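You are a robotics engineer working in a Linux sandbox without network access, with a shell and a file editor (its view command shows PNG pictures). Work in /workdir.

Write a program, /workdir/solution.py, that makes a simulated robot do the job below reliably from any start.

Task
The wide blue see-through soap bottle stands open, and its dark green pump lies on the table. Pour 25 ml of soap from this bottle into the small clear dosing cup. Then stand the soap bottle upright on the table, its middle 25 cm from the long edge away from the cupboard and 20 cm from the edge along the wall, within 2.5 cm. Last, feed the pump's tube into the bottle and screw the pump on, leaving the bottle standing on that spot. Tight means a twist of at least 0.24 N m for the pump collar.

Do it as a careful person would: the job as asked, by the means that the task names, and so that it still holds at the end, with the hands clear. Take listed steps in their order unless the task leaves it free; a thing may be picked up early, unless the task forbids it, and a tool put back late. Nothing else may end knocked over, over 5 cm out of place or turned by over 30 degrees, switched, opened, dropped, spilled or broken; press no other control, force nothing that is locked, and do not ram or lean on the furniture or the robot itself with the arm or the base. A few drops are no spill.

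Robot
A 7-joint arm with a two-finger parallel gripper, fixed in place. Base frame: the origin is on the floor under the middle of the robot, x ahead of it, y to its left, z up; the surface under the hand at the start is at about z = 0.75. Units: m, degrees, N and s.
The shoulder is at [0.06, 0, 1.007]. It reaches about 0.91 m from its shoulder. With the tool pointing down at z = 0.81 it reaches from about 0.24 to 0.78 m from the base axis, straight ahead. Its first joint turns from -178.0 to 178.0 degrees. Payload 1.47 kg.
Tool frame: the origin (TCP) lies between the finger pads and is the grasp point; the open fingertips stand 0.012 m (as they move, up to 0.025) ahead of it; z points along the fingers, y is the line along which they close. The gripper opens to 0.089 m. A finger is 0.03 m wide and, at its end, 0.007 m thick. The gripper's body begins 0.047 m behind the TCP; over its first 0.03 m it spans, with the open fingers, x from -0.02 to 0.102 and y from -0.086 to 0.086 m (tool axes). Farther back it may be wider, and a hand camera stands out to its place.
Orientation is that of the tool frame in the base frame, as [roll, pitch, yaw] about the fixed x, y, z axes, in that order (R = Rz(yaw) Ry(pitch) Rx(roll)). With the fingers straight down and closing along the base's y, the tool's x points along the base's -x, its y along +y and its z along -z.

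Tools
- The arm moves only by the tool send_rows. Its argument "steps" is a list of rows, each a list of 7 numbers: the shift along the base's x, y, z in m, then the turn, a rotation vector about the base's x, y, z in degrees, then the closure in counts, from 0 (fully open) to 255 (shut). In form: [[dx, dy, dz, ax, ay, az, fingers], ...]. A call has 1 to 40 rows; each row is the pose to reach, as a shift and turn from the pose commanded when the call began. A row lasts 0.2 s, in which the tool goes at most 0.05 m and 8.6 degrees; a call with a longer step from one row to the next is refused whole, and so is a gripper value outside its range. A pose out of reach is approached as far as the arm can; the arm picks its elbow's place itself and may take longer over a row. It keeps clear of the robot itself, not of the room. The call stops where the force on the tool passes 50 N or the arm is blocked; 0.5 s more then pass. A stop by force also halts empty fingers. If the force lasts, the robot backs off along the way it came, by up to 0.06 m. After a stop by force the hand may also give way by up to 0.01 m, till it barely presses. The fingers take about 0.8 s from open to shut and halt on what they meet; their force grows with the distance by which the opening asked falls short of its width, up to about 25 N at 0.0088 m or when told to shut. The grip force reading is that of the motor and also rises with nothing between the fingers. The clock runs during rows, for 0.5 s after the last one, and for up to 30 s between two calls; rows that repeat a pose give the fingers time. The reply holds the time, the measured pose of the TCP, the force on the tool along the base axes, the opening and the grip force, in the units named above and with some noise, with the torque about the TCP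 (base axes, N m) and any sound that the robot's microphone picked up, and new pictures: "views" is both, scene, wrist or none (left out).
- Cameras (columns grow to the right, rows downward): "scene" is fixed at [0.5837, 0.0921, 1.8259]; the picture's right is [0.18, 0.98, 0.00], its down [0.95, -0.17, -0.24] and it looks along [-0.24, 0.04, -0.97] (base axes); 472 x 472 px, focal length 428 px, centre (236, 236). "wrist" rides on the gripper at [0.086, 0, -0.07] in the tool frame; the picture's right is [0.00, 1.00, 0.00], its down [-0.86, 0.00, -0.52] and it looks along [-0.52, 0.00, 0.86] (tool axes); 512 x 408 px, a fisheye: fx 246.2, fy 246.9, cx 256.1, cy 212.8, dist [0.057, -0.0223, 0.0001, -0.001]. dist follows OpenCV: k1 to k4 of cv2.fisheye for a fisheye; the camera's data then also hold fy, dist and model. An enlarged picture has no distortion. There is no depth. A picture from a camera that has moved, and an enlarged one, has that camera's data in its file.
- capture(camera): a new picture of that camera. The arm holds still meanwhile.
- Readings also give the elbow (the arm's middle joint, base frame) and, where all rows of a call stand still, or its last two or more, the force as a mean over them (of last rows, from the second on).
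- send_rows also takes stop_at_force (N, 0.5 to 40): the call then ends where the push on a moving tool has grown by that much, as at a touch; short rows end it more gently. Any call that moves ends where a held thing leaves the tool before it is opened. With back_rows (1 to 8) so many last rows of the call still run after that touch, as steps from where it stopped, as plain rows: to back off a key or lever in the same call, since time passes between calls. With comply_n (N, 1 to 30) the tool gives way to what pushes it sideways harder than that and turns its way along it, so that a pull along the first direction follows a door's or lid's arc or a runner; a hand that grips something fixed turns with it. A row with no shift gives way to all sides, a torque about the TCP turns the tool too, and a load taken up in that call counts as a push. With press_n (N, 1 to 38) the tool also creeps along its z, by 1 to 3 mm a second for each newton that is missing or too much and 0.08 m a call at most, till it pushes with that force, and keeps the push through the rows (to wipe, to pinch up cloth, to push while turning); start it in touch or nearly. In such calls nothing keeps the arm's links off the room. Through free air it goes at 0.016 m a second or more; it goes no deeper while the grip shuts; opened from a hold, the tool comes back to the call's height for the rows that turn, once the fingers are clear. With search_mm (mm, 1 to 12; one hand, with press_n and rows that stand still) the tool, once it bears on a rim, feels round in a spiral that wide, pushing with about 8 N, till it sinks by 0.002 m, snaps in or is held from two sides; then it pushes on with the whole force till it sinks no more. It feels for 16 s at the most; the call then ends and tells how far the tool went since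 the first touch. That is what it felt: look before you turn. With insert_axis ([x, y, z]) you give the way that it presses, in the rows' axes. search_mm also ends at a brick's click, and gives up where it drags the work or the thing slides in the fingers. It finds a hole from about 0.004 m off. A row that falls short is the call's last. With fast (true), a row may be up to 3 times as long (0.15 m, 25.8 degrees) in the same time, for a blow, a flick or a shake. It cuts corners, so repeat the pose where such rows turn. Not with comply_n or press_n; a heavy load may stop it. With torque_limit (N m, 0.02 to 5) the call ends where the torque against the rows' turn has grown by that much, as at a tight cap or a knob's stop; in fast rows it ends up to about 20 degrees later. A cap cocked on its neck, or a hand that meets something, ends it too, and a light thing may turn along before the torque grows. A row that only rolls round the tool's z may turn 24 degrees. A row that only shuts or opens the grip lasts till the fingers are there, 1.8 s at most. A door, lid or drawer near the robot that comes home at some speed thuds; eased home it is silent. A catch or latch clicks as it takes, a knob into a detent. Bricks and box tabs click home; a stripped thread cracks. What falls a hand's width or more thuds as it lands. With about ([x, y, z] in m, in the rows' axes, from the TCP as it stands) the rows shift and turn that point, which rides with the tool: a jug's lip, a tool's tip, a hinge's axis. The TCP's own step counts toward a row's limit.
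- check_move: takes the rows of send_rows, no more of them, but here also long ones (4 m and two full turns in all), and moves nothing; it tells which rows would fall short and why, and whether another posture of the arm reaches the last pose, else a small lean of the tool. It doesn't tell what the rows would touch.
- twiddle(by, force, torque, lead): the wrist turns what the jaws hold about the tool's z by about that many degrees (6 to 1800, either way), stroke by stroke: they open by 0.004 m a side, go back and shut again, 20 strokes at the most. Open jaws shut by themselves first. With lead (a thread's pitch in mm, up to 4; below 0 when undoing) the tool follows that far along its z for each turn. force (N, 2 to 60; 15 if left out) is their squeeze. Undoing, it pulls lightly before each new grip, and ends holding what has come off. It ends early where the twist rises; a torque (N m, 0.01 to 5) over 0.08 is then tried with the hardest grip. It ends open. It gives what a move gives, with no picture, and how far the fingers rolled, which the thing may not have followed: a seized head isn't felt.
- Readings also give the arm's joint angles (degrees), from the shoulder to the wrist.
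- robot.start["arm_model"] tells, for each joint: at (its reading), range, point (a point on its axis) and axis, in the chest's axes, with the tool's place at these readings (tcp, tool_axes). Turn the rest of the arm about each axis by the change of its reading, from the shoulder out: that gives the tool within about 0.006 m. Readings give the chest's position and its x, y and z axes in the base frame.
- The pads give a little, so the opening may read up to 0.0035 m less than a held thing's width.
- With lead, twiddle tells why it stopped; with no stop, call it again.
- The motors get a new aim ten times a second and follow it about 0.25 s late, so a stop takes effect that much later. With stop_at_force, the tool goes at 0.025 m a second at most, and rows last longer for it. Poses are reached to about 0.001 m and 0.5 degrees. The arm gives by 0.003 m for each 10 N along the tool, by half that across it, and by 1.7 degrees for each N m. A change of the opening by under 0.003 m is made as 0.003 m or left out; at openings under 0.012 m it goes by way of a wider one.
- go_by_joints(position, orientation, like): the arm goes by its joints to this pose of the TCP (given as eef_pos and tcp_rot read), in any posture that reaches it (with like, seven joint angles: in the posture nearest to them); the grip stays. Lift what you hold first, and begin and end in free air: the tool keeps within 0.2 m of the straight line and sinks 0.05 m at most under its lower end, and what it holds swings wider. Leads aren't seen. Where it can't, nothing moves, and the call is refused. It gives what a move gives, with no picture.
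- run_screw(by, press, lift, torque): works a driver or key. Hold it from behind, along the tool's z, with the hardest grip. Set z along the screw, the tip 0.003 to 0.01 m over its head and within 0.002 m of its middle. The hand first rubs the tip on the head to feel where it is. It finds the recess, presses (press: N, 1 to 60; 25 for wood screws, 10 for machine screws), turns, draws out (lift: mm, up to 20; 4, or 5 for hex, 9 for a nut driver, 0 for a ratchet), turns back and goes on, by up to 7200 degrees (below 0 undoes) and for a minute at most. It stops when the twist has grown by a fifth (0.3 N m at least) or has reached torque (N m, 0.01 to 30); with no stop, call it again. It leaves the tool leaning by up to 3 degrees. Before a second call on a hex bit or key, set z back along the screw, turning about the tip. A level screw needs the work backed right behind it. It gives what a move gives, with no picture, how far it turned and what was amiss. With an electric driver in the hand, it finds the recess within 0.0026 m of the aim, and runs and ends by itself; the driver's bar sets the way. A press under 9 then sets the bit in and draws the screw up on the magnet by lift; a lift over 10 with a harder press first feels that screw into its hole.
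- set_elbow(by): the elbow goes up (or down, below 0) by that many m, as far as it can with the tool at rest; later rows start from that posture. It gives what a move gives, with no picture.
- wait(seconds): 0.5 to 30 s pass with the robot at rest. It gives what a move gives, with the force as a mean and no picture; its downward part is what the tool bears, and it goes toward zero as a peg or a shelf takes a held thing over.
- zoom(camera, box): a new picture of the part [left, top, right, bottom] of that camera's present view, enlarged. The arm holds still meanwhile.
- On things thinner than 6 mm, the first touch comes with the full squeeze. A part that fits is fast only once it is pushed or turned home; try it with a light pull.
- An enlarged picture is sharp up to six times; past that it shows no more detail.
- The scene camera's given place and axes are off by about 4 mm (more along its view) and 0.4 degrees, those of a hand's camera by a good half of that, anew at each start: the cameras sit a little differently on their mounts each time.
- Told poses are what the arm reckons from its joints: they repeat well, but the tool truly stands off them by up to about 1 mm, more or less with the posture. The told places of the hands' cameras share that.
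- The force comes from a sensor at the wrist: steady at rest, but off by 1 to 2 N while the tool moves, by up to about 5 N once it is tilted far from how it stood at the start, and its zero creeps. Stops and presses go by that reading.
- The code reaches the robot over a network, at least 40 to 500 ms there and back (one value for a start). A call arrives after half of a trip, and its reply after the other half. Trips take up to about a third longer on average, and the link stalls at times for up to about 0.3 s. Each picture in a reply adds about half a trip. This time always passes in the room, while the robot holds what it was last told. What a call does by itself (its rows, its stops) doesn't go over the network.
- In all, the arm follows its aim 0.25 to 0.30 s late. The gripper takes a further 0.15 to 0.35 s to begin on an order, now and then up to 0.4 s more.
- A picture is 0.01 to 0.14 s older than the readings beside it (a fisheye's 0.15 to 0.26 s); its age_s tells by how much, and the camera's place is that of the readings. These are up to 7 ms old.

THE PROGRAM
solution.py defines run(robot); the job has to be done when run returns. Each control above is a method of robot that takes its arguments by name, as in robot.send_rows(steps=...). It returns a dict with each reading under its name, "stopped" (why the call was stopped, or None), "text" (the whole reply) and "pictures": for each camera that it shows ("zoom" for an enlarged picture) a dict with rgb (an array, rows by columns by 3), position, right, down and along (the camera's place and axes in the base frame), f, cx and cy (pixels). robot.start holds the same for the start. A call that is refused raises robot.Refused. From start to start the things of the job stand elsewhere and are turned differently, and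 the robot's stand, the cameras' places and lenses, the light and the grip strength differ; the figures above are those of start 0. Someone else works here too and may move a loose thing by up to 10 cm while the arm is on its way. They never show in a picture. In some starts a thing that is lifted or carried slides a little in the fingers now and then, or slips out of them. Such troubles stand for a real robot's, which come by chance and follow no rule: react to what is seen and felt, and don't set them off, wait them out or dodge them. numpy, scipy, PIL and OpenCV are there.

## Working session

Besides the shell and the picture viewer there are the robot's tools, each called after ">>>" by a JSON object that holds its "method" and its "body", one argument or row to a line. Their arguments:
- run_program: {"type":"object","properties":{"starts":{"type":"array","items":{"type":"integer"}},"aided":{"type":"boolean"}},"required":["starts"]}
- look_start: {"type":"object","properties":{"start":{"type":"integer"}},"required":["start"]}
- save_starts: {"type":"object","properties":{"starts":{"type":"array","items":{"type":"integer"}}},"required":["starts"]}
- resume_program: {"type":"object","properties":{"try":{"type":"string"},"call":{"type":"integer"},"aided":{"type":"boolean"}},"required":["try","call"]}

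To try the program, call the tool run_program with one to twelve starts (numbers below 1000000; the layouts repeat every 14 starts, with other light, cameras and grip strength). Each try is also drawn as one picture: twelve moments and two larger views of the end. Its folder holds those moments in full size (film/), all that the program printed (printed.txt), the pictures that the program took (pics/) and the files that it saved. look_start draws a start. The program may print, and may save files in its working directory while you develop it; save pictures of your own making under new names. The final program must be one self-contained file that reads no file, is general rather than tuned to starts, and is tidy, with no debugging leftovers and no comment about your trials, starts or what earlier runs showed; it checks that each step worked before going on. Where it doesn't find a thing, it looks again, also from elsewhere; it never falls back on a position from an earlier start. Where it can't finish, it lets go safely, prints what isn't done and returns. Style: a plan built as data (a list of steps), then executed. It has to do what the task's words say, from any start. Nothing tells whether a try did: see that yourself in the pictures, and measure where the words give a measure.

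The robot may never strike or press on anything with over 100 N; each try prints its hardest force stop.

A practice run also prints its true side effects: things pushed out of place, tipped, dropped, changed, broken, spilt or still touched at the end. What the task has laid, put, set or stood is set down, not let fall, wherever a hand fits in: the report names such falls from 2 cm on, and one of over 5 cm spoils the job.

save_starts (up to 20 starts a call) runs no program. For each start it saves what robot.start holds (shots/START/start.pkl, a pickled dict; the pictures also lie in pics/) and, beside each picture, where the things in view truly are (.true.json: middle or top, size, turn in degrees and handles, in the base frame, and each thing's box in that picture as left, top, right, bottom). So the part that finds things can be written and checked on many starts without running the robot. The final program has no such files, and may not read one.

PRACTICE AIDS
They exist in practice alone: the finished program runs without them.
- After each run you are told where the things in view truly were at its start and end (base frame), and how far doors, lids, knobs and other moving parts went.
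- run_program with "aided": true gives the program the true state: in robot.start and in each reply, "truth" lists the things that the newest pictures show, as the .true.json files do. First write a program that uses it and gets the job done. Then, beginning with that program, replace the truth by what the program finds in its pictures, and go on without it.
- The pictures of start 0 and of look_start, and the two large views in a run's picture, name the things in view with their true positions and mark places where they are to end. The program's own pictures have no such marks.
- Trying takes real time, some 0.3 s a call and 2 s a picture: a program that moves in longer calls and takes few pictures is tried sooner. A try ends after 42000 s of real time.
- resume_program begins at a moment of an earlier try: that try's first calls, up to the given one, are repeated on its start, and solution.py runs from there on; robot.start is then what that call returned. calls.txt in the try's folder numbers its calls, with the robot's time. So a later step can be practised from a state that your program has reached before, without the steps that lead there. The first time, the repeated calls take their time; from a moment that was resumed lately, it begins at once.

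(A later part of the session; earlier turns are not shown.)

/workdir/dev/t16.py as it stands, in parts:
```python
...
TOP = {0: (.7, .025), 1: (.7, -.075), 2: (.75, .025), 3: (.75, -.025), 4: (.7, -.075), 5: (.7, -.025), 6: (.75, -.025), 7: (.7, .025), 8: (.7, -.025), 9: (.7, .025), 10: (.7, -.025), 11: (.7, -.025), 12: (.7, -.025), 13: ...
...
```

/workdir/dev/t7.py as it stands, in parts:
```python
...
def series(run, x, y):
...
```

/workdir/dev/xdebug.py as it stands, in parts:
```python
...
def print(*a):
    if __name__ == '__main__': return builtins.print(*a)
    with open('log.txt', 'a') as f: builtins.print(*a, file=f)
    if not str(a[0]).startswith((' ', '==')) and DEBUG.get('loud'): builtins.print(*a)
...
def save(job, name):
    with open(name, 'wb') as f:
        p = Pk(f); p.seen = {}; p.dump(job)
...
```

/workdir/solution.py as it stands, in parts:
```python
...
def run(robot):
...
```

>>> {"method": "run_program", "body": {
  "starts": [165,166,167,168,169,170,171,172,173,174,175,176]
}}

```text
start 165: the program ran to its end; ended at 764 s after 364 calls; force stops 0; side effects: none; picture: runs/089_start165/film.png
truly, at the start (base frame, m): soap pump bottle middle [0.471, 0.085, 0.817], turned 4.0 degrees; dosing cup middle [0.288, -0.186, 0.774], turned -100.0 degrees; table top top [0.7, -0.025, 0.75], turned 0.0 degrees; jar lid middle [0.59, -0.2, 0.779], turned 0.0 degrees; bottle cap middle [0.6, -0.33, 0.831], turned -85.0 degrees
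truly, at the end (base frame, m): soap pump bottle middle [0.479, 0.4, 0.817], turned -105.0 degrees; dosing cup middle [0.288, -0.186, 0.774], turned -100.0 degrees; table top top [0.7, -0.025, 0.75], turned 0.0 degrees; soap pump middle [0.484, 0.4, 0.913], slid to -0.0 (shut 0.0, open 0.011); pump swivel middle [0.479, 0.4, 0.893], turned to -0.0 degrees (shut 0.0, open 360.0); pump collar middle [0.479, 0.4, 0.825], turned -2.0 degrees; white spray button middle [0.699, 0.318, 0.859], slid to -0.0 (shut 0.0, open 0.005); spray top middle [0.699, 0.318, 0.803], turned -25.0 degrees; blue spray button middle [0.761, 0.308, 0.874], slid to -0.0 (shut 0.0, open 0.005); slim spray bottle middle [0.699, 0.318, 0.795], turned -25.0 degrees; spray top middle [0.761, 0.308, 0.811], turned 20.0 degrees; tall spray bottle middle [0.761, 0.308, 0.803], turned 20.0 degrees
truly, parts that move: white spray button slides from 0 (shut) to 5 (open) mm: -0 at the start, -0 to -0 on the way, -0 at the end; soap pump slides from 0 (shut) to 11 (open) mm: -0 at the start, -0 to -0 on the way, -0 at the end; pump swivel turns from 0 (shut) to 360 (open) degrees: -0 at the start, -0 to -0 on the way, -0 at the end; blue spray button slides from 0 (shut) to 5 (open) mm: -0 at the start, -0 to -0 on the way, -0 at the end; kitchen scale tare button slides from 0 (shut) to 2 (open) mm: -0 at the start, -0 to -0 on the way, -0 at the end
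Done, with 26.0 ml in the cup.

start 166: the program ran to its end; ended at 620 s after 351 calls; force stops 0; side effects: none; picture: runs/089_start166/film.png
truly, at the start (base frame, m): soap pump bottle middle [0.393, 0.07, 0.817], turned 81.0 degrees; dosing cup middle [0.678, -0.079, 0.774], turned -80.0 degrees; table top top [0.7, -0.025, 0.75], turned 0.0 degrees; soap pump middle [0.656, 0.151, 0.76], slid to -0.0 (shut 0.0, open 0.011); pump collar middle [0.654, 0.239, 0.771], turned 0.0 degrees
truly, at the end (base frame, m): soap pump bottle middle [0.481, 0.4, 0.817], turned 45.0 degrees; dosing cup middle [0.678, -0.079, 0.774], turned -80.0 degrees; table top top [0.7, -0.025, 0.75], turned 0.0 degrees; soap pump middle [0.484, 0.403, 0.913], slid to -0.0 (shut 0.0, open 0.011); pump swivel middle [0.481, 0.4, 0.893], turned to 0.0 degrees (shut 0.0, open 360.0); pump collar middle [0.481, 0.4, 0.825], turned 39.0 degrees; white spray button middle [0.699, 0.343, 0.859], slid to -0.0 (shut 0.0, open 0.005); spray hood middle [0.699, 0.343, 0.856], turned -25.0 degrees; spray top middle [0.699, 0.343, 0.803], turned -25.0 degrees; blue spray button middle [0.761, 0.333, 0.874], slid to -0.0 (shut 0.0, open 0.005); slim spray bottle middle [0.699, 0.343, 0.795], turned -25.0 degrees; spray top middle [0.761, 0.333, 0.811], turned 20.0 degrees; tall spray bottle middle [0.761, 0.333, 0.803], turned 20.0 degrees
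truly, parts that move: soap pump slides from 0 (shut) to 11 (open) mm: -0 at the start, -0 to -0 on the way, -0 at the end; white spray button slides from 0 (shut) to 5 (open) mm: -0 at the start, -0 to -0 on the way, -0 at the end; blue spray button slides from 0 (shut) to 5 (open) mm: -0 at the start, -0 to -0 on the way, -0 at the end; kitchen scale tare button slides from 0 (shut) to 2 (open) mm: -0 at the start, -0 to -0 on the way, -0 at the end; pump swivel turns from 0 (shut) to 360 (open) degrees: -0 at the start, -0 to -0 on the way, 0 at the end
Done, with 26.2 ml in the cup.

start 167: the program ran to its end; ended at 686 s after 320 calls; force stops 0; side effects: none; picture: runs/089_start167/film.png
truly, at the start (base frame, m): soap pump bottle middle [0.276, 0.19, 0.817], turned 125.0 degrees; dosing cup middle [0.519, 0.0, 0.774], turned 113.0 degrees; table top top [0.7, 0.025, 0.75], turned 0.0 degrees; jar lid middle [0.59, -0.15, 0.779], turned 0.0 degrees; travel jar middle [0.59, -0.15, 0.766], turned 0.0 degrees; bottle cap middle [0.6, -0.28, 0.831], turned -85.0 degrees; sponge middle [0.72, -0.15, 0.766]; medium travel bottle middle [0.6, -0.28, 0.793], turned -85.0 degrees; bottle cap middle [0.69, -0.285, 0.831], turned -95.0 degrees; soap pump middle [0.656, 0.201, 0.76], slid to -0.0 (shut 0.0, open 0.011); pump swivel middle [0.653, 0.222, 0.763], turned to -0.0 degrees (shut 0.0, open 360.0); medium travel bottle middle [0.69, -0.285, 0.793], turned -95.0 degrees; pump collar middle [0.654, 0.289, 0.771], turned 0.0 degrees
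truly, at the end (base frame, m): soap pump bottle middle [0.487, 0.453, 0.817], turned -17.0 degrees; soap pump middle [0.491, 0.453, 0.913], slid to -0.0 (shut 0.0, open 0.011); pump swivel middle [0.487, 0.453, 0.893], turned to -0.0 degrees (shut 0.0, open 360.0); pump collar middle [0.487, 0.453, 0.825], turned -4.0 degrees; white spray button middle [0.699, 0.367, 0.859], slid to -0.0 (shut 0.0, open 0.005); spray hood middle [0.699, 0.367, 0.856], turned -25.0 degrees; spray top middle [0.699, 0.367, 0.803], turned -25.0 degrees; blue spray button middle [0.761, 0.357, 0.874], slid to -0.0 (shut 0.0, open 0.005); slim spray bottle middle [0.699, 0.367, 0.795], turned -25.0 degrees; spray top middle [0.761, 0.357, 0.811], turned 20.0 degrees; tall spray bottle middle [0.761, 0.357, 0.803], turned 20.0 degrees
truly, parts that move: soap pump slides from 0 (shut) to 11 (open) mm: -0 at the start, -0 to -0 on the way, -0 at the end; pump swivel turns from 0 (shut) to 360 (open) degrees: -0 at the start, -0 to -0 on the way, -0 at the end; white spray button slides from 0 (shut) to 5 (open) mm: -0 at the start, -0 to -0 on the way, -0 at the end; blue spray button slides from 0 (shut) to 5 (open) mm: -0 at the start, -0 to -0 on the way, -0 at the end; kitchen scale tare button slides from 0 (shut) to 2 (open) mm: -0 at the start, -0 to -0 on the way, -0 at the end
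Done, with 27.1 ml in the cup.

start 168: the program ran to its end; ended at 644 s after 387 calls; force stops 0; side effects: none; picture: runs/089_start168/film.png
truly, at the start (base frame, m): soap pump bottle middle [0.389, 0.142, 0.817], turned 77.0 degrees; dosing cup middle [0.328, -0.102, 0.774], turned 143.0 degrees; table top top [0.7, 0.025, 0.75], turned 0.0 degrees; jar lid middle [0.59, -0.15, 0.779], turned 0.0 degrees; travel jar middle [0.59, -0.15, 0.766], turned 0.0 degrees; bottle cap middle [0.6, -0.28, 0.831], turned -85.0 degrees; soap pump middle [0.656, 0.201, 0.76], slid to -0.0 (shut 0.0, open 0.011); medium travel bottle middle [0.6, -0.28, 0.793], turned -85.0 degrees; sponge middle [0.72, -0.15, 0.766]; pump swivel middle [0.653, 0.222, 0.763], turned to -0.0 degrees (shut 0.0, open 360.0); bottle cap middle [0.69, -0.285, 0.831], turned -95.0 degrees; pump collar middle [0.654, 0.289, 0.771], turned 0.0 degrees; medium travel bottle middle [0.69, -0.285, 0.793], turned -95.0 degrees
truly, at the end (base frame, m): soap pump bottle middle [0.48, 0.448, 0.817], turned -85.0 degrees; soap pump middle [0.478, 0.445, 0.913], slid to -0.0 (shut 0.0, open 0.011); pump swivel middle [0.48, 0.448, 0.893], turned to 0.0 degrees (shut 0.0, open 360.0); pump collar middle [0.48, 0.448, 0.825], turned -118.0 degrees; blue spray button middle [0.617, 0.486, 0.874], slid to -0.0 (shut 0.0, open 0.005); white spray button middle [0.556, 0.496, 0.859], slid to -0.0 (shut 0.0, open 0.005); spray hood middle [0.556, 0.496, 0.856], turned -25.0 degrees; spray top middle [0.617, 0.486, 0.811], turned 20.0 degrees; spray top middle [0.556, 0.496, 0.803], turned -25.0 degrees; tall spray bottle middle [0.617, 0.486, 0.803], turned 20.0 degrees;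 slim spray bottle middle [0.556, 0.496, 0.795], turned -25.0 degrees
truly, parts that move: soap pump slides from 0 (shut) to 11 (open) mm: -0 at the start, -0 to -0 on the way, -0 at the end; pump swivel turns from 0 (shut) to 360 (open) degrees: -0 at the start, -0 to -0 on the way, 0 at the end; white spray button slides from 0 (shut) to 5 (open) mm: -0 at the start, -0 to -0 on the way, -0 at the end; blue spray button slides from 0 (shut) to 5 (open) mm: -0 at the start, -0 to -0 on the way, -0 at the end; kitchen scale tare button slides from 0 (shut) to 2 (open) mm: -0 at the start, -0 to -0 on the way, -0 at the end
Done, with 25.1 ml in the cup.

start 169: the program ran to its end; ended at 607 s after 343 calls; force stops 0; side effects: none; picture: runs/089_start169/film.png
truly, at the start (base frame, m): soap pump bottle middle [0.567, -0.013, 0.817], turned 37.0 degrees; dosing cup middle [0.381, 0.006, 0.774], turned 122.0 degrees; table top top [0.7, -0.075, 0.75], turned 0.0 degrees; jar lid middle [0.59, -0.25, 0.779], turned 0.0 degrees
truly, at the end (base frame, m): soap pump bottle middle [0.482, 0.353, 0.817], turned -28.0 degrees; table top top [0.7, -0.075, 0.75], turned 0.0 degrees; soap pump middle [0.486, 0.353, 0.913], slid to -0.0 (shut 0.0, open 0.011); pump swivel middle [0.482, 0.353, 0.893], turned to -0.0 degrees (shut 0.0, open 360.0); pump collar middle [0.482, 0.353, 0.825], turned 12.0 degrees; white spray button middle [0.699, 0.25, 0.859], slid to -0.0 (shut 0.0, open 0.005); spray hood middle [0.699, 0.25, 0.856], turned -25.0 degrees; spray top middle [0.699, 0.25, 0.803], turned -25.0 degrees; blue spray button middle [0.761, 0.24, 0.874], slid to -0.0 (shut 0.0, open 0.005); slim spray bottle middle [0.699,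 0.25, 0.795], turned -25.0 degrees; spray top middle [0.761, 0.24, 0.811], turned 20.0 degrees; tall spray bottle middle [0.761, 0.24, 0.803], turned 20.0 degrees
truly, parts that move: white spray button slides from 0 (shut) to 5 (open) mm: -0 at the start, -0 to -0 on the way, -0 at the end; pump swivel turns from 0 (shut) to 360 (open) degrees: -0 at the start, -0 to -0 on the way, -0 at the end; soap pump slides from 0 (shut) to 11 (open) mm: -0 at the start, -0 to -0 on the way, -0 at the end; blue spray button slides from 0 (shut) to 5 (open) mm: -0 at the start, -0 to -0 on the way, -0 at the end
Done, with 26.0 ml in the cup.

start 170: the program ran to its end; ended at 592 s after 325 calls; force stops 0; side effects: none; picture: runs/089_start170/film.png
truly, at the start (base frame, m): soap pump bottle middle [0.521, 0.189, 0.817], turned -136.0 degrees; dosing cup middle [0.529, 0.003, 0.774], turned 134.0 degrees; table top top [0.75, 0.025, 0.75], turned 0.0 degrees
truly, at the end (base frame, m): soap pump bottle middle [0.528, 0.441, 0.817], turned 82.0 degrees; dosing cup middle [0.529, 0.003, 0.774], turned 134.0 degrees; table top top [0.75, 0.025, 0.75], turned 0.0 degrees; soap pump middle [0.533, 0.441, 0.913], slid to -0.0 (shut 0.0, open 0.011); pump swivel middle [0.528, 0.441, 0.893], turned to 0.0 degrees (shut 0.0, open 360.0); pump collar middle [0.528, 0.441, 0.825], turned 2.0 degrees; white spray button middle [0.623, 0.496, 0.859], slid to -0.0 (shut 0.0, open 0.005); blue spray button middle [0.685, 0.486, 0.874], slid to -0.0 (shut 0.0, open 0.005); spray hood middle [0.623, 0.496, 0.856], turned -25.0 degrees; spray top middle [0.623, 0.496, 0.803], turned -25.0 degrees; spray top middle [0.685, 0.486, 0.811], turned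 20.0 degrees; slim spray bottle middle [0.623, 0.496, 0.795], turned -25.0 degrees; tall spray bottle middle [0.685, 0.486, 0.803], turned 20.0 degrees
truly, parts that move: white spray button slides from 0 (shut) to 5 (open) mm: -0 at the start, -0 to -0 on the way, -0 at the end; blue spray button slides from 0 (shut) to 5 (open) mm: -0 at the start, -0 to -0 on the way, -0 at the end; soap pump slides from 0 (shut) to 11 (open) mm: -0 at the start, -0 to -0 on the way, -0 at the end; pump swivel turns from 0 (shut) to 360 (open) degrees: -0 at the start, -0 to -0 on the way, 0 at the end
Done, with 25.7 ml in the cup.

start 171: the program ran to its end; ended at 603 s after 352 calls; force stops 0; side effects: none; picture: runs/089_start171/film.png
truly, at the start (base frame, m): soap pump bottle middle [0.397, 0.227, 0.817], turned -99.0 degrees; dosing cup middle [0.481, 0.243, 0.774], turned -113.0 degrees; table top top [0.75, -0.025, 0.75], turned 0.0 degrees; soap pump middle [0.706, 0.151, 0.76], slid to -0.0 (shut 0.0, open 0.011); pump collar middle [0.704, 0.239, 0.771], turned 0.0 degrees
truly, at the end (base frame, m): soap pump bottle middle [0.531, 0.403, 0.817], turned 164.0 degrees; dosing cup middle [0.481, 0.243, 0.774], turned -113.0 degrees; soap pump middle [0.535, 0.404, 0.913], slid to -0.0 (shut 0.0, open 0.011); pump swivel middle [0.531, 0.403, 0.893], turned to -0.0 degrees (shut 0.0, open 360.0); pump collar middle [0.531, 0.403, 0.825], turned 22.0 degrees; white spray button middle [0.854, 0.446, 0.859], slid to -0.0 (shut 0.0, open 0.005); spray hood middle [0.854, 0.446, 0.856], turned -25.0 degrees; spray top middle [0.854, 0.446, 0.803], turned -25.0 degrees; slim spray bottle middle [0.854, 0.446, 0.795], turned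 -25.0 degrees; tall spray bottle middle [0.916, 0.436, 0.803], turned 20.0 degrees
truly, parts that move: soap pump slides from 0 (shut) to 11 (open) mm: -0 at the start, -0 to -0 on the way, -0 at the end; white spray button slides from 0 (shut) to 5 (open) mm: -0 at the start, -0 to -0 on the way, -0 at the end; blue spray button slides from 0 (shut) to 5 (open) mm: -0 at the start, -0 to -0 on the way, -0 at the end; pump swivel turns from 0 (shut) to 360 (open) degrees: -0 at the start, -0 to -0 on the way, -0 at the end
Done, with 24.6 ml in the cup.

start 172: the program ran to its end; ended at 665 s after 357 calls; force stops 0; side effects: none; picture: runs/089_start172/film.png
truly, at the start (base frame, m): soap pump bottle middle [0.541, 0.112, 0.817], turned -10.0 degrees; dosing cup middle [0.416, -0.035, 0.774], turned -1.0 degrees; table top top [0.7, -0.075, 0.75], turned 0.0 degrees
truly, at the end (base frame, m): soap pump bottle middle [0.484, 0.351, 0.817], turned -68.0 degrees; dosing cup middle [0.416, -0.035, 0.774], turned -1.0 degrees; table top top [0.7, -0.075, 0.75], turned 0.0 degrees; soap pump middle [0.488, 0.352, 0.913], slid to -0.0 (shut 0.0, open 0.011); pump swivel middle [0.484, 0.351, 0.893], turned to -0.0 degrees (shut 0.0, open 360.0); pump collar middle [0.484, 0.351, 0.825], turned 17.0 degrees; white spray button middle [0.699, 0.281, 0.859], slid to -0.0 (shut 0.0, open 0.005); spray hood middle [0.699, 0.281, 0.856], turned -25.0 degrees; spray top middle [0.699, 0.281, 0.803], turned -25.0 degrees; blue spray button middle [0.761, 0.271, 0.874], slid to -0.0 (shut 0.0, open 0.005); slim spray bottle middle [0.699, 0.281, 0.795], turned -25.0 degrees; spray top middle [0.761, 0.271, 0.811], turned 20.0 degrees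; tall spray bottle middle [0.761, 0.271, 0.803], turned 20.0 degrees
truly, parts that move: white spray button slides from 0 (shut) to 5 (open) mm: -0 at the start, -0 to -0 on the way, -0 at the end; pump swivel turns from 0 (shut) to 360 (open) degrees: -0 at the start, -0 to -0 on the way, -0 at the end; soap pump slides from 0 (shut) to 11 (open) mm: -0 at the start, -0 to -0 on the way, -0 at the end; blue spray button slides from 0 (shut) to 5 (open) mm: -0 at the start, -0 to -0 on the way, -0 at the end
Done, with 24.3 ml in the cup.

start 173: the program ran to its end; ended at 584 s after 340 calls; force stops 1, the hardest at 50 N; side effects: none; picture: runs/089_start173/film.png
truly, at the start (base frame, m): soap pump bottle middle [0.665, 0.468, 0.817], turned -41.0 degrees; dosing cup middle [0.467, -0.096, 0.774], turned 68.0 degrees; table top top [0.7, -0.025, 0.75], turned 0.0 degrees; soap pump middle [0.656, 0.151, 0.76], slid to -0.0 (shut 0.0, open 0.011); pump collar middle [0.654, 0.239, 0.771], turned 0.0 degrees; jar lid middle [0.59, -0.2, 0.779], turned 0.0 degrees; travel jar middle [0.59, -0.2, 0.766], turned 0.0 degrees; sponge middle [0.72, -0.2, 0.766]
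truly, at the end (base frame, m): soap pump bottle middle [0.482, 0.399, 0.817], turned -110.0 degrees; table top top [0.7, -0.025, 0.75], turned 0.0 degrees; soap pump middle [0.485, 0.402, 0.913], slid to -0.0 (shut 0.0, open 0.011); pump swivel middle [0.482, 0.399, 0.893], turned to -0.0 degrees (shut 0.0, open 360.0); pump collar middle [0.482, 0.399, 0.825], turned 36.0 degrees; white spray button middle [0.835, 0.446, 0.859], slid to -0.0 (shut 0.0, open 0.005); spray hood middle [0.835, 0.446, 0.856], turned -25.0 degrees; spray top middle [0.835, 0.446, 0.803], turned -25.0 degrees; slim spray bottle middle [0.835, 0.446, 0.795], turned -25.0 degrees; tall spray bottle middle [0.896, 0.436, 0.803], turned 20.0 degrees
truly, parts that move: soap pump slides from 0 (shut) to 11 (open) mm: -0 at the start, -0 to -0 on the way, -0 at the end; white spray button slides from 0 (shut) to 5 (open) mm: -0 at the start, -0 to -0 on the way, -0 at the end; blue spray button slides from 0 (shut) to 5 (open) mm: -0 at the start, -0 to -0 on the way, -0 at the end; pump swivel turns from 0 (shut) to 360 (open) degrees: -0 at the start, -0 to -0 on the way, -0 at the end; kitchen scale tare button slides from 0 (shut) to 2 (open) mm: -0 at the start, -0 to -0 on the way, -0 at the end
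Done, with 26.0 ml in the cup.

start 174: the program ran to its end; ended at 576 s after 343 calls; force stops 0; side effects: none; picture: runs/089_start174/film.png
truly, at the start (base frame, m): soap pump bottle middle [0.41, 0.057, 0.817], turned 158.0 degrees; dosing cup middle [0.506, 0.082, 0.774], turned 87.0 degrees; table top top [0.75, -0.025, 0.75], turned 0.0 degrees; white spray button middle [0.749, 0.277, 0.859], slid to -0.0 (shut 0.0, open 0.005); spray hood middle [0.749, 0.277, 0.856], turned -25.0 degrees; spray top middle [0.749, 0.277, 0.803], turned -25.0 degrees; pump collar middle [0.704, 0.239, 0.771], turned 0.0 degrees; slim spray bottle middle [0.749, 0.277, 0.795], turned -25.0 degrees; blue spray button middle [0.811, 0.267, 0.874], slid to -0.0 (shut 0.0, open 0.005); soap pump middle [0.706, 0.151, 0.76], slid to -0.0 (shut 0.0, open 0.011); spray top middle [0.811, 0.267, 0.811], turned 20.0 degrees; tall spray bottle middle [0.811, 0.267, 0.803], turned 20.0 degrees
truly, at the end (base frame, m): soap pump bottle middle [0.53, 0.399, 0.817], turned 78.0 degrees; table top top [0.75, -0.025, 0.75], turned 0.0 degrees; soap pump middle [0.534, 0.401, 0.913], slid to -0.0 (shut 0.0, open 0.011); pump swivel middle [0.53, 0.399, 0.893], turned to -0.0 degrees (shut 0.0, open 360.0); pump collar middle [0.53, 0.399, 0.825], turned 25.0 degrees; blue spray button middle [0.811, 0.267, 0.874], slid to -0.0 (shut 0.0, open 0.005); spray top middle [0.811, 0.267, 0.811], turned 20.0 degrees
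truly, parts that move: white spray button slides from 0 (shut) to 5 (open) mm: -0 at the start, -0 to -0 on the way, -0 at the end; blue spray button slides from 0 (shut) to 5 (open) mm: -0 at the start, -0 to -0 on the way, -0 at the end; soap pump slides from 0 (shut) to 11 (open) mm: -0 at the start, -0 to -0 on the way, -0 at the end; pump swivel turns from 0 (shut) to 360 (open) degrees: -0 at the start, -0 to -0 on the way, -0 at the end
Done, with 25.0 ml in the cup.

start 175: the program ran to its end; ended at 605 s after 343 calls; force stops 0; side effects: none; picture: runs/089_start175/film.png
truly, at the start (base frame, m): soap pump bottle middle [0.615, 0.453, 0.817], turned 126.0 degrees; dosing cup middle [0.469, 0.05, 0.774], turned -58.0 degrees; table top top [0.7, 0.025, 0.75], turned 0.0 degrees
truly, at the end (base frame, m): soap pump bottle middle [0.484, 0.451, 0.817], turned 38.0 degrees; dosing cup middle [0.469, 0.05, 0.774], turned -58.0 degrees; soap pump middle [0.488, 0.45, 0.913], slid to -0.0 (shut 0.0, open 0.011); pump swivel middle [0.484, 0.451, 0.893], turned to -0.0 degrees (shut 0.0, open 360.0); pump collar middle [0.484, 0.451, 0.825], turned -17.0 degrees; white spray button middle [0.699, 0.582, 0.859], slid to -0.0 (shut 0.0, open 0.005); spray hood middle [0.699, 0.582, 0.856], turned -25.0 degrees; spray top middle [0.699, 0.582, 0.803], turned -25.0 degrees; blue spray button middle [0.761, 0.572, 0.874], slid to -0.0 (shut 0.0, open 0.005); spray top middle [0.761, 0.572, 0.811], turned 20.0 degrees; slim spray bottle middle [0.699, 0.582, 0.795], turned -25.0 degrees; tall spray bottle middle [0.761, 0.572, 0.803], turned 20.0 degrees
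truly, parts that move: white spray button slides from 0 (shut) to 5 (open) mm: -0 at the start, -0 to -0 on the way, -0 at the end; blue spray button slides from 0 (shut) to 5 (open) mm: -0 at the start, -0 to -0 on the way, -0 at the end; soap pump slides from 0 (shut) to 11 (open) mm: -0 at the start, -0 to -0 on the way, -0 at the end; pump swivel turns from 0 (shut) to 360 (open) degrees: -0 at the start, -0 to -0 on the way, -0 at the end
Done, with 26.5 ml in the cup.

start 176: the program ran to its end; ended at 629 s after 362 calls; force stops 0; side effects: none; picture: runs/089_start176/film.png
truly, at the start (base frame, m): soap pump bottle middle [0.31, 0.141, 0.817], turned -148.0 degrees; dosing cup middle [0.268, 0.007, 0.774], turned -152.0 degrees; table top top [0.7, -0.025, 0.75], turned 0.0 degrees
truly, at the end (base frame, m): soap pump bottle middle [0.481, 0.4, 0.817], turned 73.0 degrees; dosing cup middle [0.268, 0.007, 0.774], turned -152.0 degrees; soap pump middle [0.485, 0.401, 0.913], slid to -0.0 (shut 0.0, open 0.011); pump swivel middle [0.481, 0.4, 0.893], turned to -0.0 degrees (shut 0.0, open 360.0); pump collar middle [0.481, 0.4, 0.825], turned 13.0 degrees; white spray button middle [0.699, 0.482, 0.859], slid to -0.0 (shut 0.0, open 0.005); spray hood middle [0.699, 0.482, 0.856], turned -25.0 degrees; spray top middle [0.699, 0.482, 0.803], turned -25.0 degrees; blue spray button middle [0.761, 0.472, 0.874], slid to -0.0 (shut 0.0, open 0.005); spray top middle [0.761, 0.472, 0.811], turned 20.0 degrees; slim spray bottle middle [0.699, 0.482, 0.795], turned -25.0 degrees; tall spray bottle middle [0.761, 0.472, 0.803], turned 20.0 degrees
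truly, parts that move: white spray button slides from 0 (shut) to 5 (open) mm: -0 at the start, -0 to -0 on the way, -0 at the end; blue spray button slides from 0 (shut) to 5 (open) mm: -0 at the start, -0 to -0 on the way, -0 at the end; soap pump slides from 0 (shut) to 11 (open) mm: -0 at the start, -0 to -0 on the way, -0 at the end; pump swivel turns from 0 (shut) to 360 (open) degrees: -0 at the start, -0 to -0 on the way, -0 at the end
Done, with 25.7 ml in the cup.
```

```bash
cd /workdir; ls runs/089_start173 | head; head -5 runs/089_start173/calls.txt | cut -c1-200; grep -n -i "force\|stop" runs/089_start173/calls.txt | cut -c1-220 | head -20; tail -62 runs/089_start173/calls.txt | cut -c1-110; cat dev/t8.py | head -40
```

```text
calls.txt
film
film.png
pics
printed.txt
solution.py
1 1.5 s go_by_joints
2 3.0 s go_by_joints
3 3.1 s capture
4 3.2 s capture
5 5.0 s go_by_joints
279 475.9 s send_rows
280 477.6 s send_rows
281 480.3 s send_rows
282 481.5 s send_rows
283 483.3 s send_rows
284 484.1 s send_rows
285 486.7 s go_by_joints
286 489.2 s go_by_joints
287 489.3 s zoom
288 490.9 s send_rows
289 495.1 s send_rows
290 496.5 s send_rows
291 499.5 s send_rows
292 501.2 s send_rows
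293 503.9 s send_rows
294 505.1 s send_rows
295 506.9 s send_rows
296 507.7 s send_rows
297 510.3 s go_by_joints
298 512.9 s go_by_joints
299 512.9 s zoom
300 514.4 s send_rows
301 518.5 s send_rows
302 520.5 s send_rows
303 523.7 s send_rows
304 525.6 s send_rows
305 528.2 s send_rows
306 529.6 s send_rows
307 532.2 s send_rows
308 533.0 s send_rows
309 534.2 s go_by_joints
310 534.3 s zoom
311 535.7 s send_rows
312 540.0 s send_rows
313 541.9 s send_rows
314 544.9 s send_rows
315 547.4 s send_rows
316 550.0 s send_rows
317 551.2 s send_rows
318 553.1 s send_rows
319 554.8 s go_by_joints
320 556.2 s go_by_joints
321 557.3 s go_by_joints
322 557.4 s zoom
323 558.9 s send_rows
324 560.3 s go_by_joints
325 561.4 s go_by_joints
326 562.8 s go_by_joints
327 562.9 s zoom
328 564.4 s send_rows
329 568.6 s send_rows
330 570.5 s send_rows
331 571.3 s send_rows
332 572.7 s send_rows
333 573.5 s send_rows
334 576.1 s send_rows
335 577.3 s send_rows
336 579.1 s send_rows
337 581.0 s go_by_joints
338 582.4 s go_by_joints
339 583.7 s go_by_joints
340 583.8 s zoom
import sys; sys.path.insert(0, '/workdir/dev'); import t7
from multiprocessing import Pool
CUPS = {0: (0.328, -0.102), 1: (0.381, 0.006), 2: (0.529, 0.003), 3: (0.481, 0.243), 4: (0.416, -0.035), 5: (0.467, -0.096), 6: (0.506, 0.082), 7: (0.469, 0.05), 8: (0.268, 0.007), 9: (0.755, 0.079), 10: (0.395, 0.117), 11: (0.288, -0.186), 12: (0.678, -0.079), 13: (0.519, 0.0)}
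def one(run):
    rows = t7.series(run, *CUPS[int(run.split('start')[1]) % 14]); rows = [r for r in rows if r[2] > 0.5]; out = ''
    for i, r in enumerate(rows): out += (' |' if i and abs(r[3] - rows[i - 1][3]) > 0.1 else '') + f" {r[2]:.1f}"
    return run + out
if __name__ == '__main__':
    import glob
    for line in Pool(2).map(one, [d.split('/')[-1] for d in sorted(glob.glob(f'/workdir/runs/{sys.argv[1]}_start*'))]): print(line)
```

View /workdir/runs/089_start173/film.png

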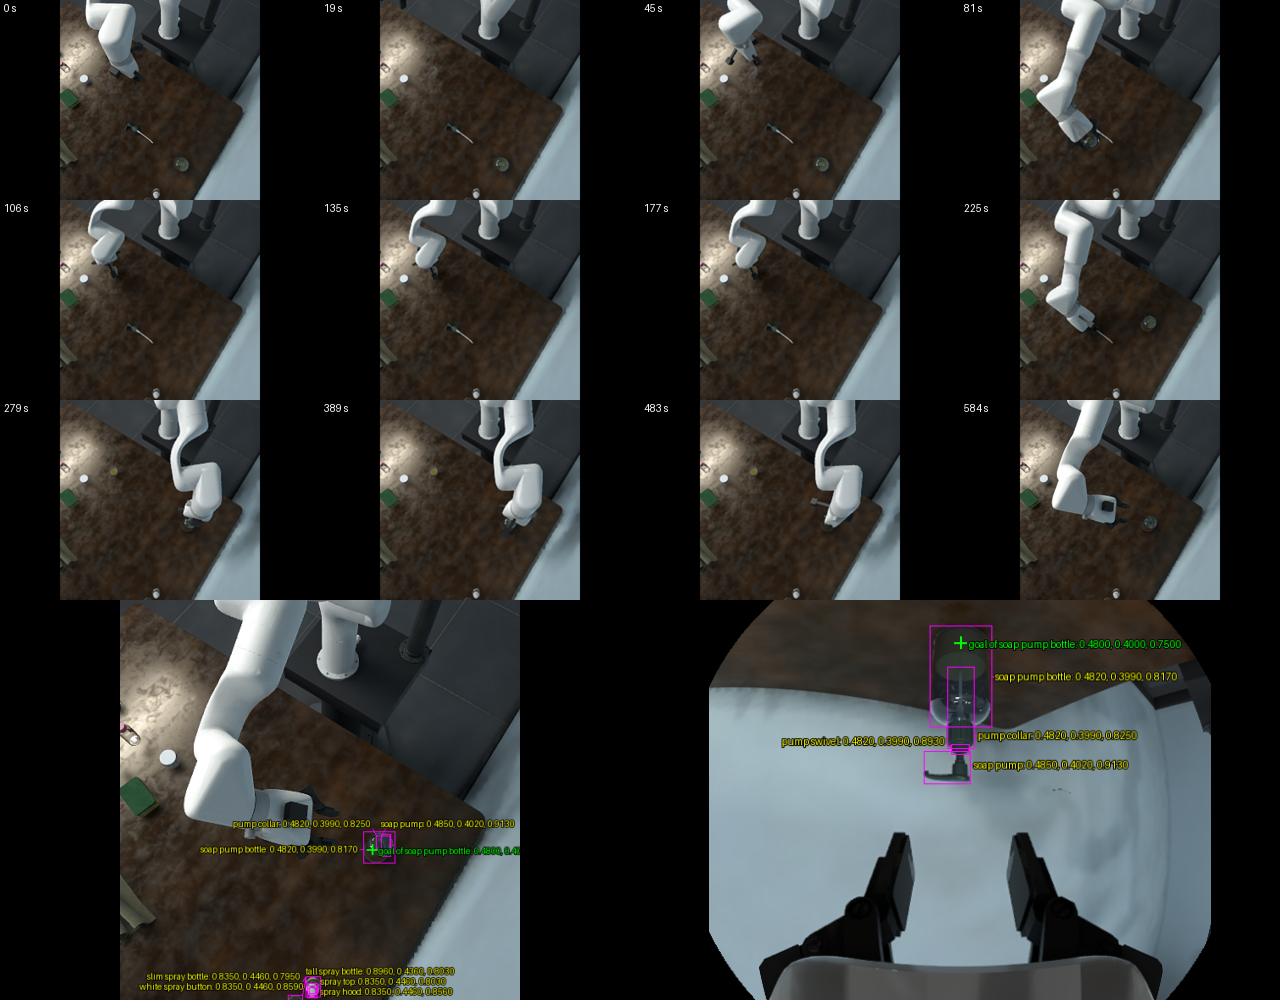

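```bash
cd /workdir/dev && cat t7.py | head -30; timeout 500 python t8.py 089 | awk '{printf "%s ...", $1; for(i=NF-7;i<=NF;i++) if(i>1) printf " %s",$i; print ""}'; python - <<'EOF'
import numpy as np
from t16 import TOP
end={165:(.479,.4),166:(.481,.4),167:(.487,.453),168:(.48,.448),169:(.482,.353),170:(.528,.441),171:(.531,.403),172:(.484,.351),173:(.482,.399),174:(.53,.399),175:(.484,.451),176:(.481,.4)}
print({k:round(1000*np.linalg.norm(np.subtract(v,np.add(TOP[k%14],(-.22,.425))))) for k,v in end.items()})
EOF
```

```text
"""Offline: the levels read in a try's close-ups of the cup.  t7.py RUN x y"""
import sys, glob, json, importlib.util, numpy as np
from PIL import Image
spec = importlib.util.spec_from_file_location('s', '/workdir/dev/final_077.py'); s = importlib.util.module_from_spec(spec); spec.loader.exec_module(s)
def series(run, x, y):
    calls = [l.split() for l in open(f'/workdir/runs/{run}/calls.txt') if l[0].isdigit()]; times = {int(c[0]): float(c[1]) for c in calls}; kind = {int(c[0]): c[3] for c in calls}
    lie = s.CUP.resting(np.array([x, y])); out = []
    for f in sorted(glob.glob(f'/workdir/runs/{run}/pics/*_zoom.json')):
        n = int(f.split('/')[-1].split('_')[0]); d = json.load(open(f)); d['rgb'] = np.array(Image.open(f[:-4] + 'png').convert('RGB')); v = s.View(d)
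        px = v.pixels(lie.base + 0.024 * s.UP)
        if np.linalg.norm(px - v.size / 2) > 0.13 * v.size[0] or np.linalg.norm(v.position - lie.base) > 0.2: continue
        fit, sc = s.Edges(v).find(s.CUP, lie, s.CUP.play)
        if sc > 0.3: out.append((n, times[n], s.CUP.content(fit, v), v.axes[2][2]))
    return out
if __name__ == '__main__':
    for n, t, d, a in series(sys.argv[1], float(sys.argv[2]), float(sys.argv[3])): print(f"{n}:{t}:{d:.1f}", end='  ')
089_start165 ... 13.1 16.1 19.2 21.1 | 25.6 | 26.0
089_start166 ... 11.6 14.5 17.7 20.6 | 26.2 | 26.2
089_start167 ... 13.0 15.8 19.3 22.4 | 26.9 | 27.1
089_start168 ... 13.1 14.7 17.8 20.6 | 25.1 | 25.1
089_start169 ... 12.2 14.7 17.6 19.3 | 25.8 | 26.0
089_start170 ... 13.0 15.0 17.4 20.6 | 25.6 | 25.7
089_start171 ... 13.4 15.7 17.8 20.9 | 24.5 | 24.6
089_start172 ... 17.6 20.2 | 23.4 23.6 24.0 | 24.3
089_start173 ... 13.5 15.8 18.2 20.6 | 25.8 | 26.0
089_start174 ... 13.1 14.7 17.2 19.1 | 24.9 | 25.0
089_start175 ... 13.0 15.4 17.4 20.5 | 25.7 | 26.4
089_start176 ... 14.3 15.7 19.1 21.9 | 25.6 | 25.7
{165: 1, 166: 1, 167: 8, 168: 2, 169: 4, 170: 9, 171: 3, 172: 4, 173: 2, 174: 1, 175: 4, 176: 1}
```

```bash
cd /workdir/dev && cat > t20.py <<'EOF'
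import t7, t8, glob
from PIL import Image, ImageDraw
from multiprocessing import Pool
def one(run):
    n = t7.series(run, *t8.CUPS[int(run.split('start')[1]) % 14])[-1]
    im = Image.open(f'/workdir/runs/{run}/pics/{n[0]:03d}_zoom.png').convert('RGB').resize((400, 400), Image.LANCZOS).point(lambda v: min(255, int(255 * (v / 255) ** 0.7)))
    ImageDraw.Draw(im).text((6, 6), f'{run[-3:]}  {n[2]:.1f} ml', fill=(255, 255, 0)); return im
if __name__ == '__main__':
    ims = Pool(2).map(one, [d.split('/')[-1] for d in sorted(glob.glob('/workdir/runs/089_start*'))])
    out = Image.new('RGB', (1600, 1200))
    for i, im in enumerate(ims): out.paste(im, (i % 4 * 400, i // 4 * 400))
    out.save('cups_089.png')
EOF
timeout 550 python t20.py; cd /workdir; cmp solution.py dev/final_089.py && cmp solution.py runs/089_start176/solution.py && echo "solution.py is the build that was tried"
```

```text
solution.py is the build that was tried
```

View /workdir/dev/cups_089.png

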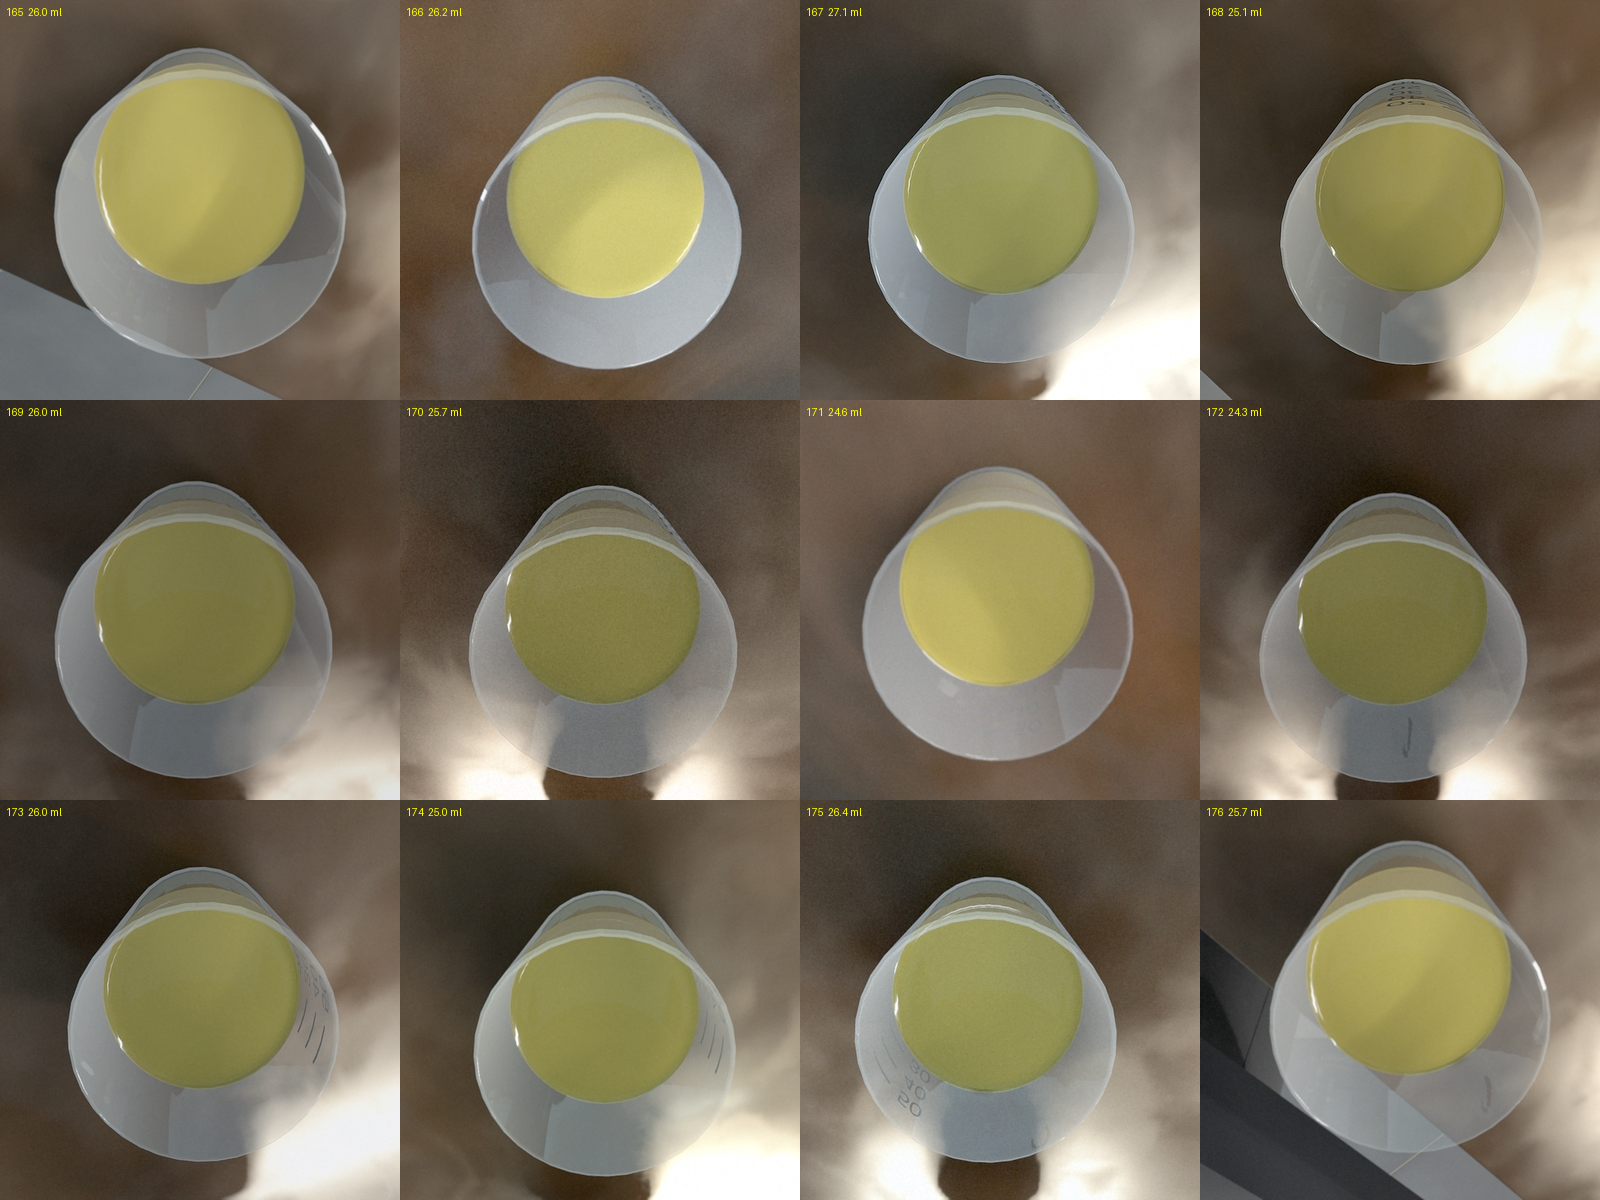

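```bash
cd /workdir && cat dev/x20.py; for d in runs/084_start*; do echo $d; grep -h "dose \|level " $d/log.txt | tail -3 | cut -c1-90; ls $d/pics/*.png | tail -1; done; grep -rn -i "spil" runs/084_start*/*.txt | head; python - <<'EOF'
import glob
from PIL import Image, ImageDraw
ds=sorted(glob.glob('/workdir/runs/084_start*')); out=Image.new('RGB',(512*3,408*2))
for i,d in enumerate(ds[:6]):
    im=Image.open(sorted(glob.glob(d+'/pics/*_wrist.png'))[-1]).convert('RGB').point(lambda v:int(255*(v/255)**0.7)); ImageDraw.Draw(im).text((5,5),d[-12:],fill=(255,255,0)); out.paste(im,(i%3*512,i//3*408))
out.save('/workdir/dev/emptied.png')
EOF
```

```text
def experiment(job):
    arm = job.arm; DEBUG['fits'] = 0
    job.set_down(job.first_places[BOTTLE]); job.withdraw()
    sides = []
    for pitch in (68, 90, 50):
        try:
            sides.append(job.look_at(job.places[CUP].base + 0.024 * UP, 0.2, sides, pitch)); job.read_cup(); print('seen', pitch, round(job.dose, 1))
        except Trouble as t: print(t)
    base = job.places[CUP].base
    arm.open_to(0.07)
    def cup_path(a):
        g = Pose(base + 0.042 * UP, hand_axes(a, 35)); mid = 0.7 * base + 0.3 * on_table(0.5 * heading(bearing(base))) + 0.15 * UP
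        return [shifted(g, 0.12 * UP), shifted(g, 0.05 * UP), g, shifted(g, 0.1 * UP)] + [Pose(mid, hand_axes(a, p)) for p in (60, 85, 110, 135, 155)]
    a = job.reach({a: cup_path(a) for a in range(-180, 180, 15)}, ignore=CUP); P = cup_path(a)
    arm.line(P[1]); arm.line(P[2]); arm.open_to(0.040); say('cup gripped')
    for p in P[3:]: arm.line(p, 0.015)
    arm.rest(20); v = arm.picture(); cv2.imwrite('tipped.png', v.rgb[..., ::-1].astype(np.uint8))
AFTERFLOW = (0.0, 1.5), (1.0 + DEBUG['short'], 3.6 + DEBUG['short'])
_top = Job.top_up
def top_up(job, azimuth):
    print(f'first {job.dose:.1f} dry {job.dry_tilt:.1f} tilt {job.tilt:.1f}'); _top(job, azimuth)
Job.top_up = top_up
runs/084_start110
      dose 25.1 t 225.2 tilt 0.0
      dose 24.8 t 228.8 tilt 0.0
      dose 23.6 t 235.3 tilt 0.0
runs/084_start110/pics/191_wrist.png
runs/084_start120
      dose 24.8~ t 300.7 tilt 0.0
      dose 25.0 t 309.9 tilt 0.0
      dose 24.9 t 316.1 tilt 0.0
runs/084_start120/pics/254_wrist.png
runs/084_start123
      dose 24.5~ t 289.4 tilt 0.0
      dose 25.3 t 298.7 tilt 0.0
      dose 24.8 t 301.4 tilt 0.0
runs/084_start123/pics/232_wrist.png
runs/084_start124
      dose 25.1 t 277.0 tilt 0.0
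      dose 24.4 t 279.6 tilt 0.0
      dose 24.6 t 287.4 tilt 0.0
runs/084_start124/pics/212_wrist.png
runs/084_start134
      dose 25.8~ t 220.2 tilt 0.0
      dose 26.1 t 229.4 tilt 0.0
      dose 26.1 t 235.6 tilt 0.0
runs/084_start134/pics/198_wrist.png
runs/084_start138
      dose 24.9 t 238.7 tilt 0.0
      dose 23.6 t 241.2 tilt 0.0
      dose 24.1 t 247.4 tilt 0.0
runs/084_start138/pics/199_wrist.png
```

View /workdir/dev/emptied.png

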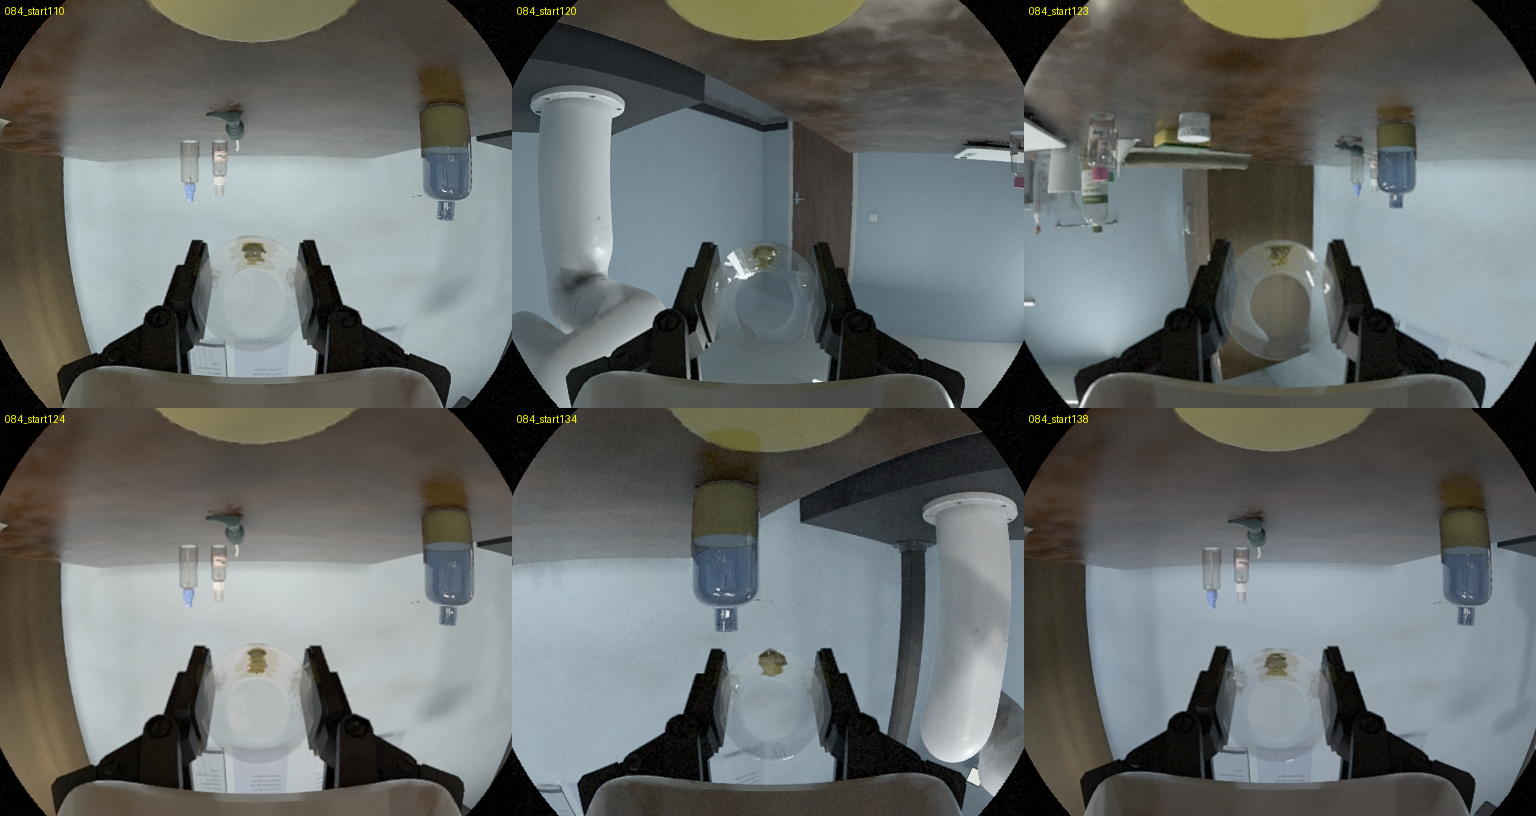

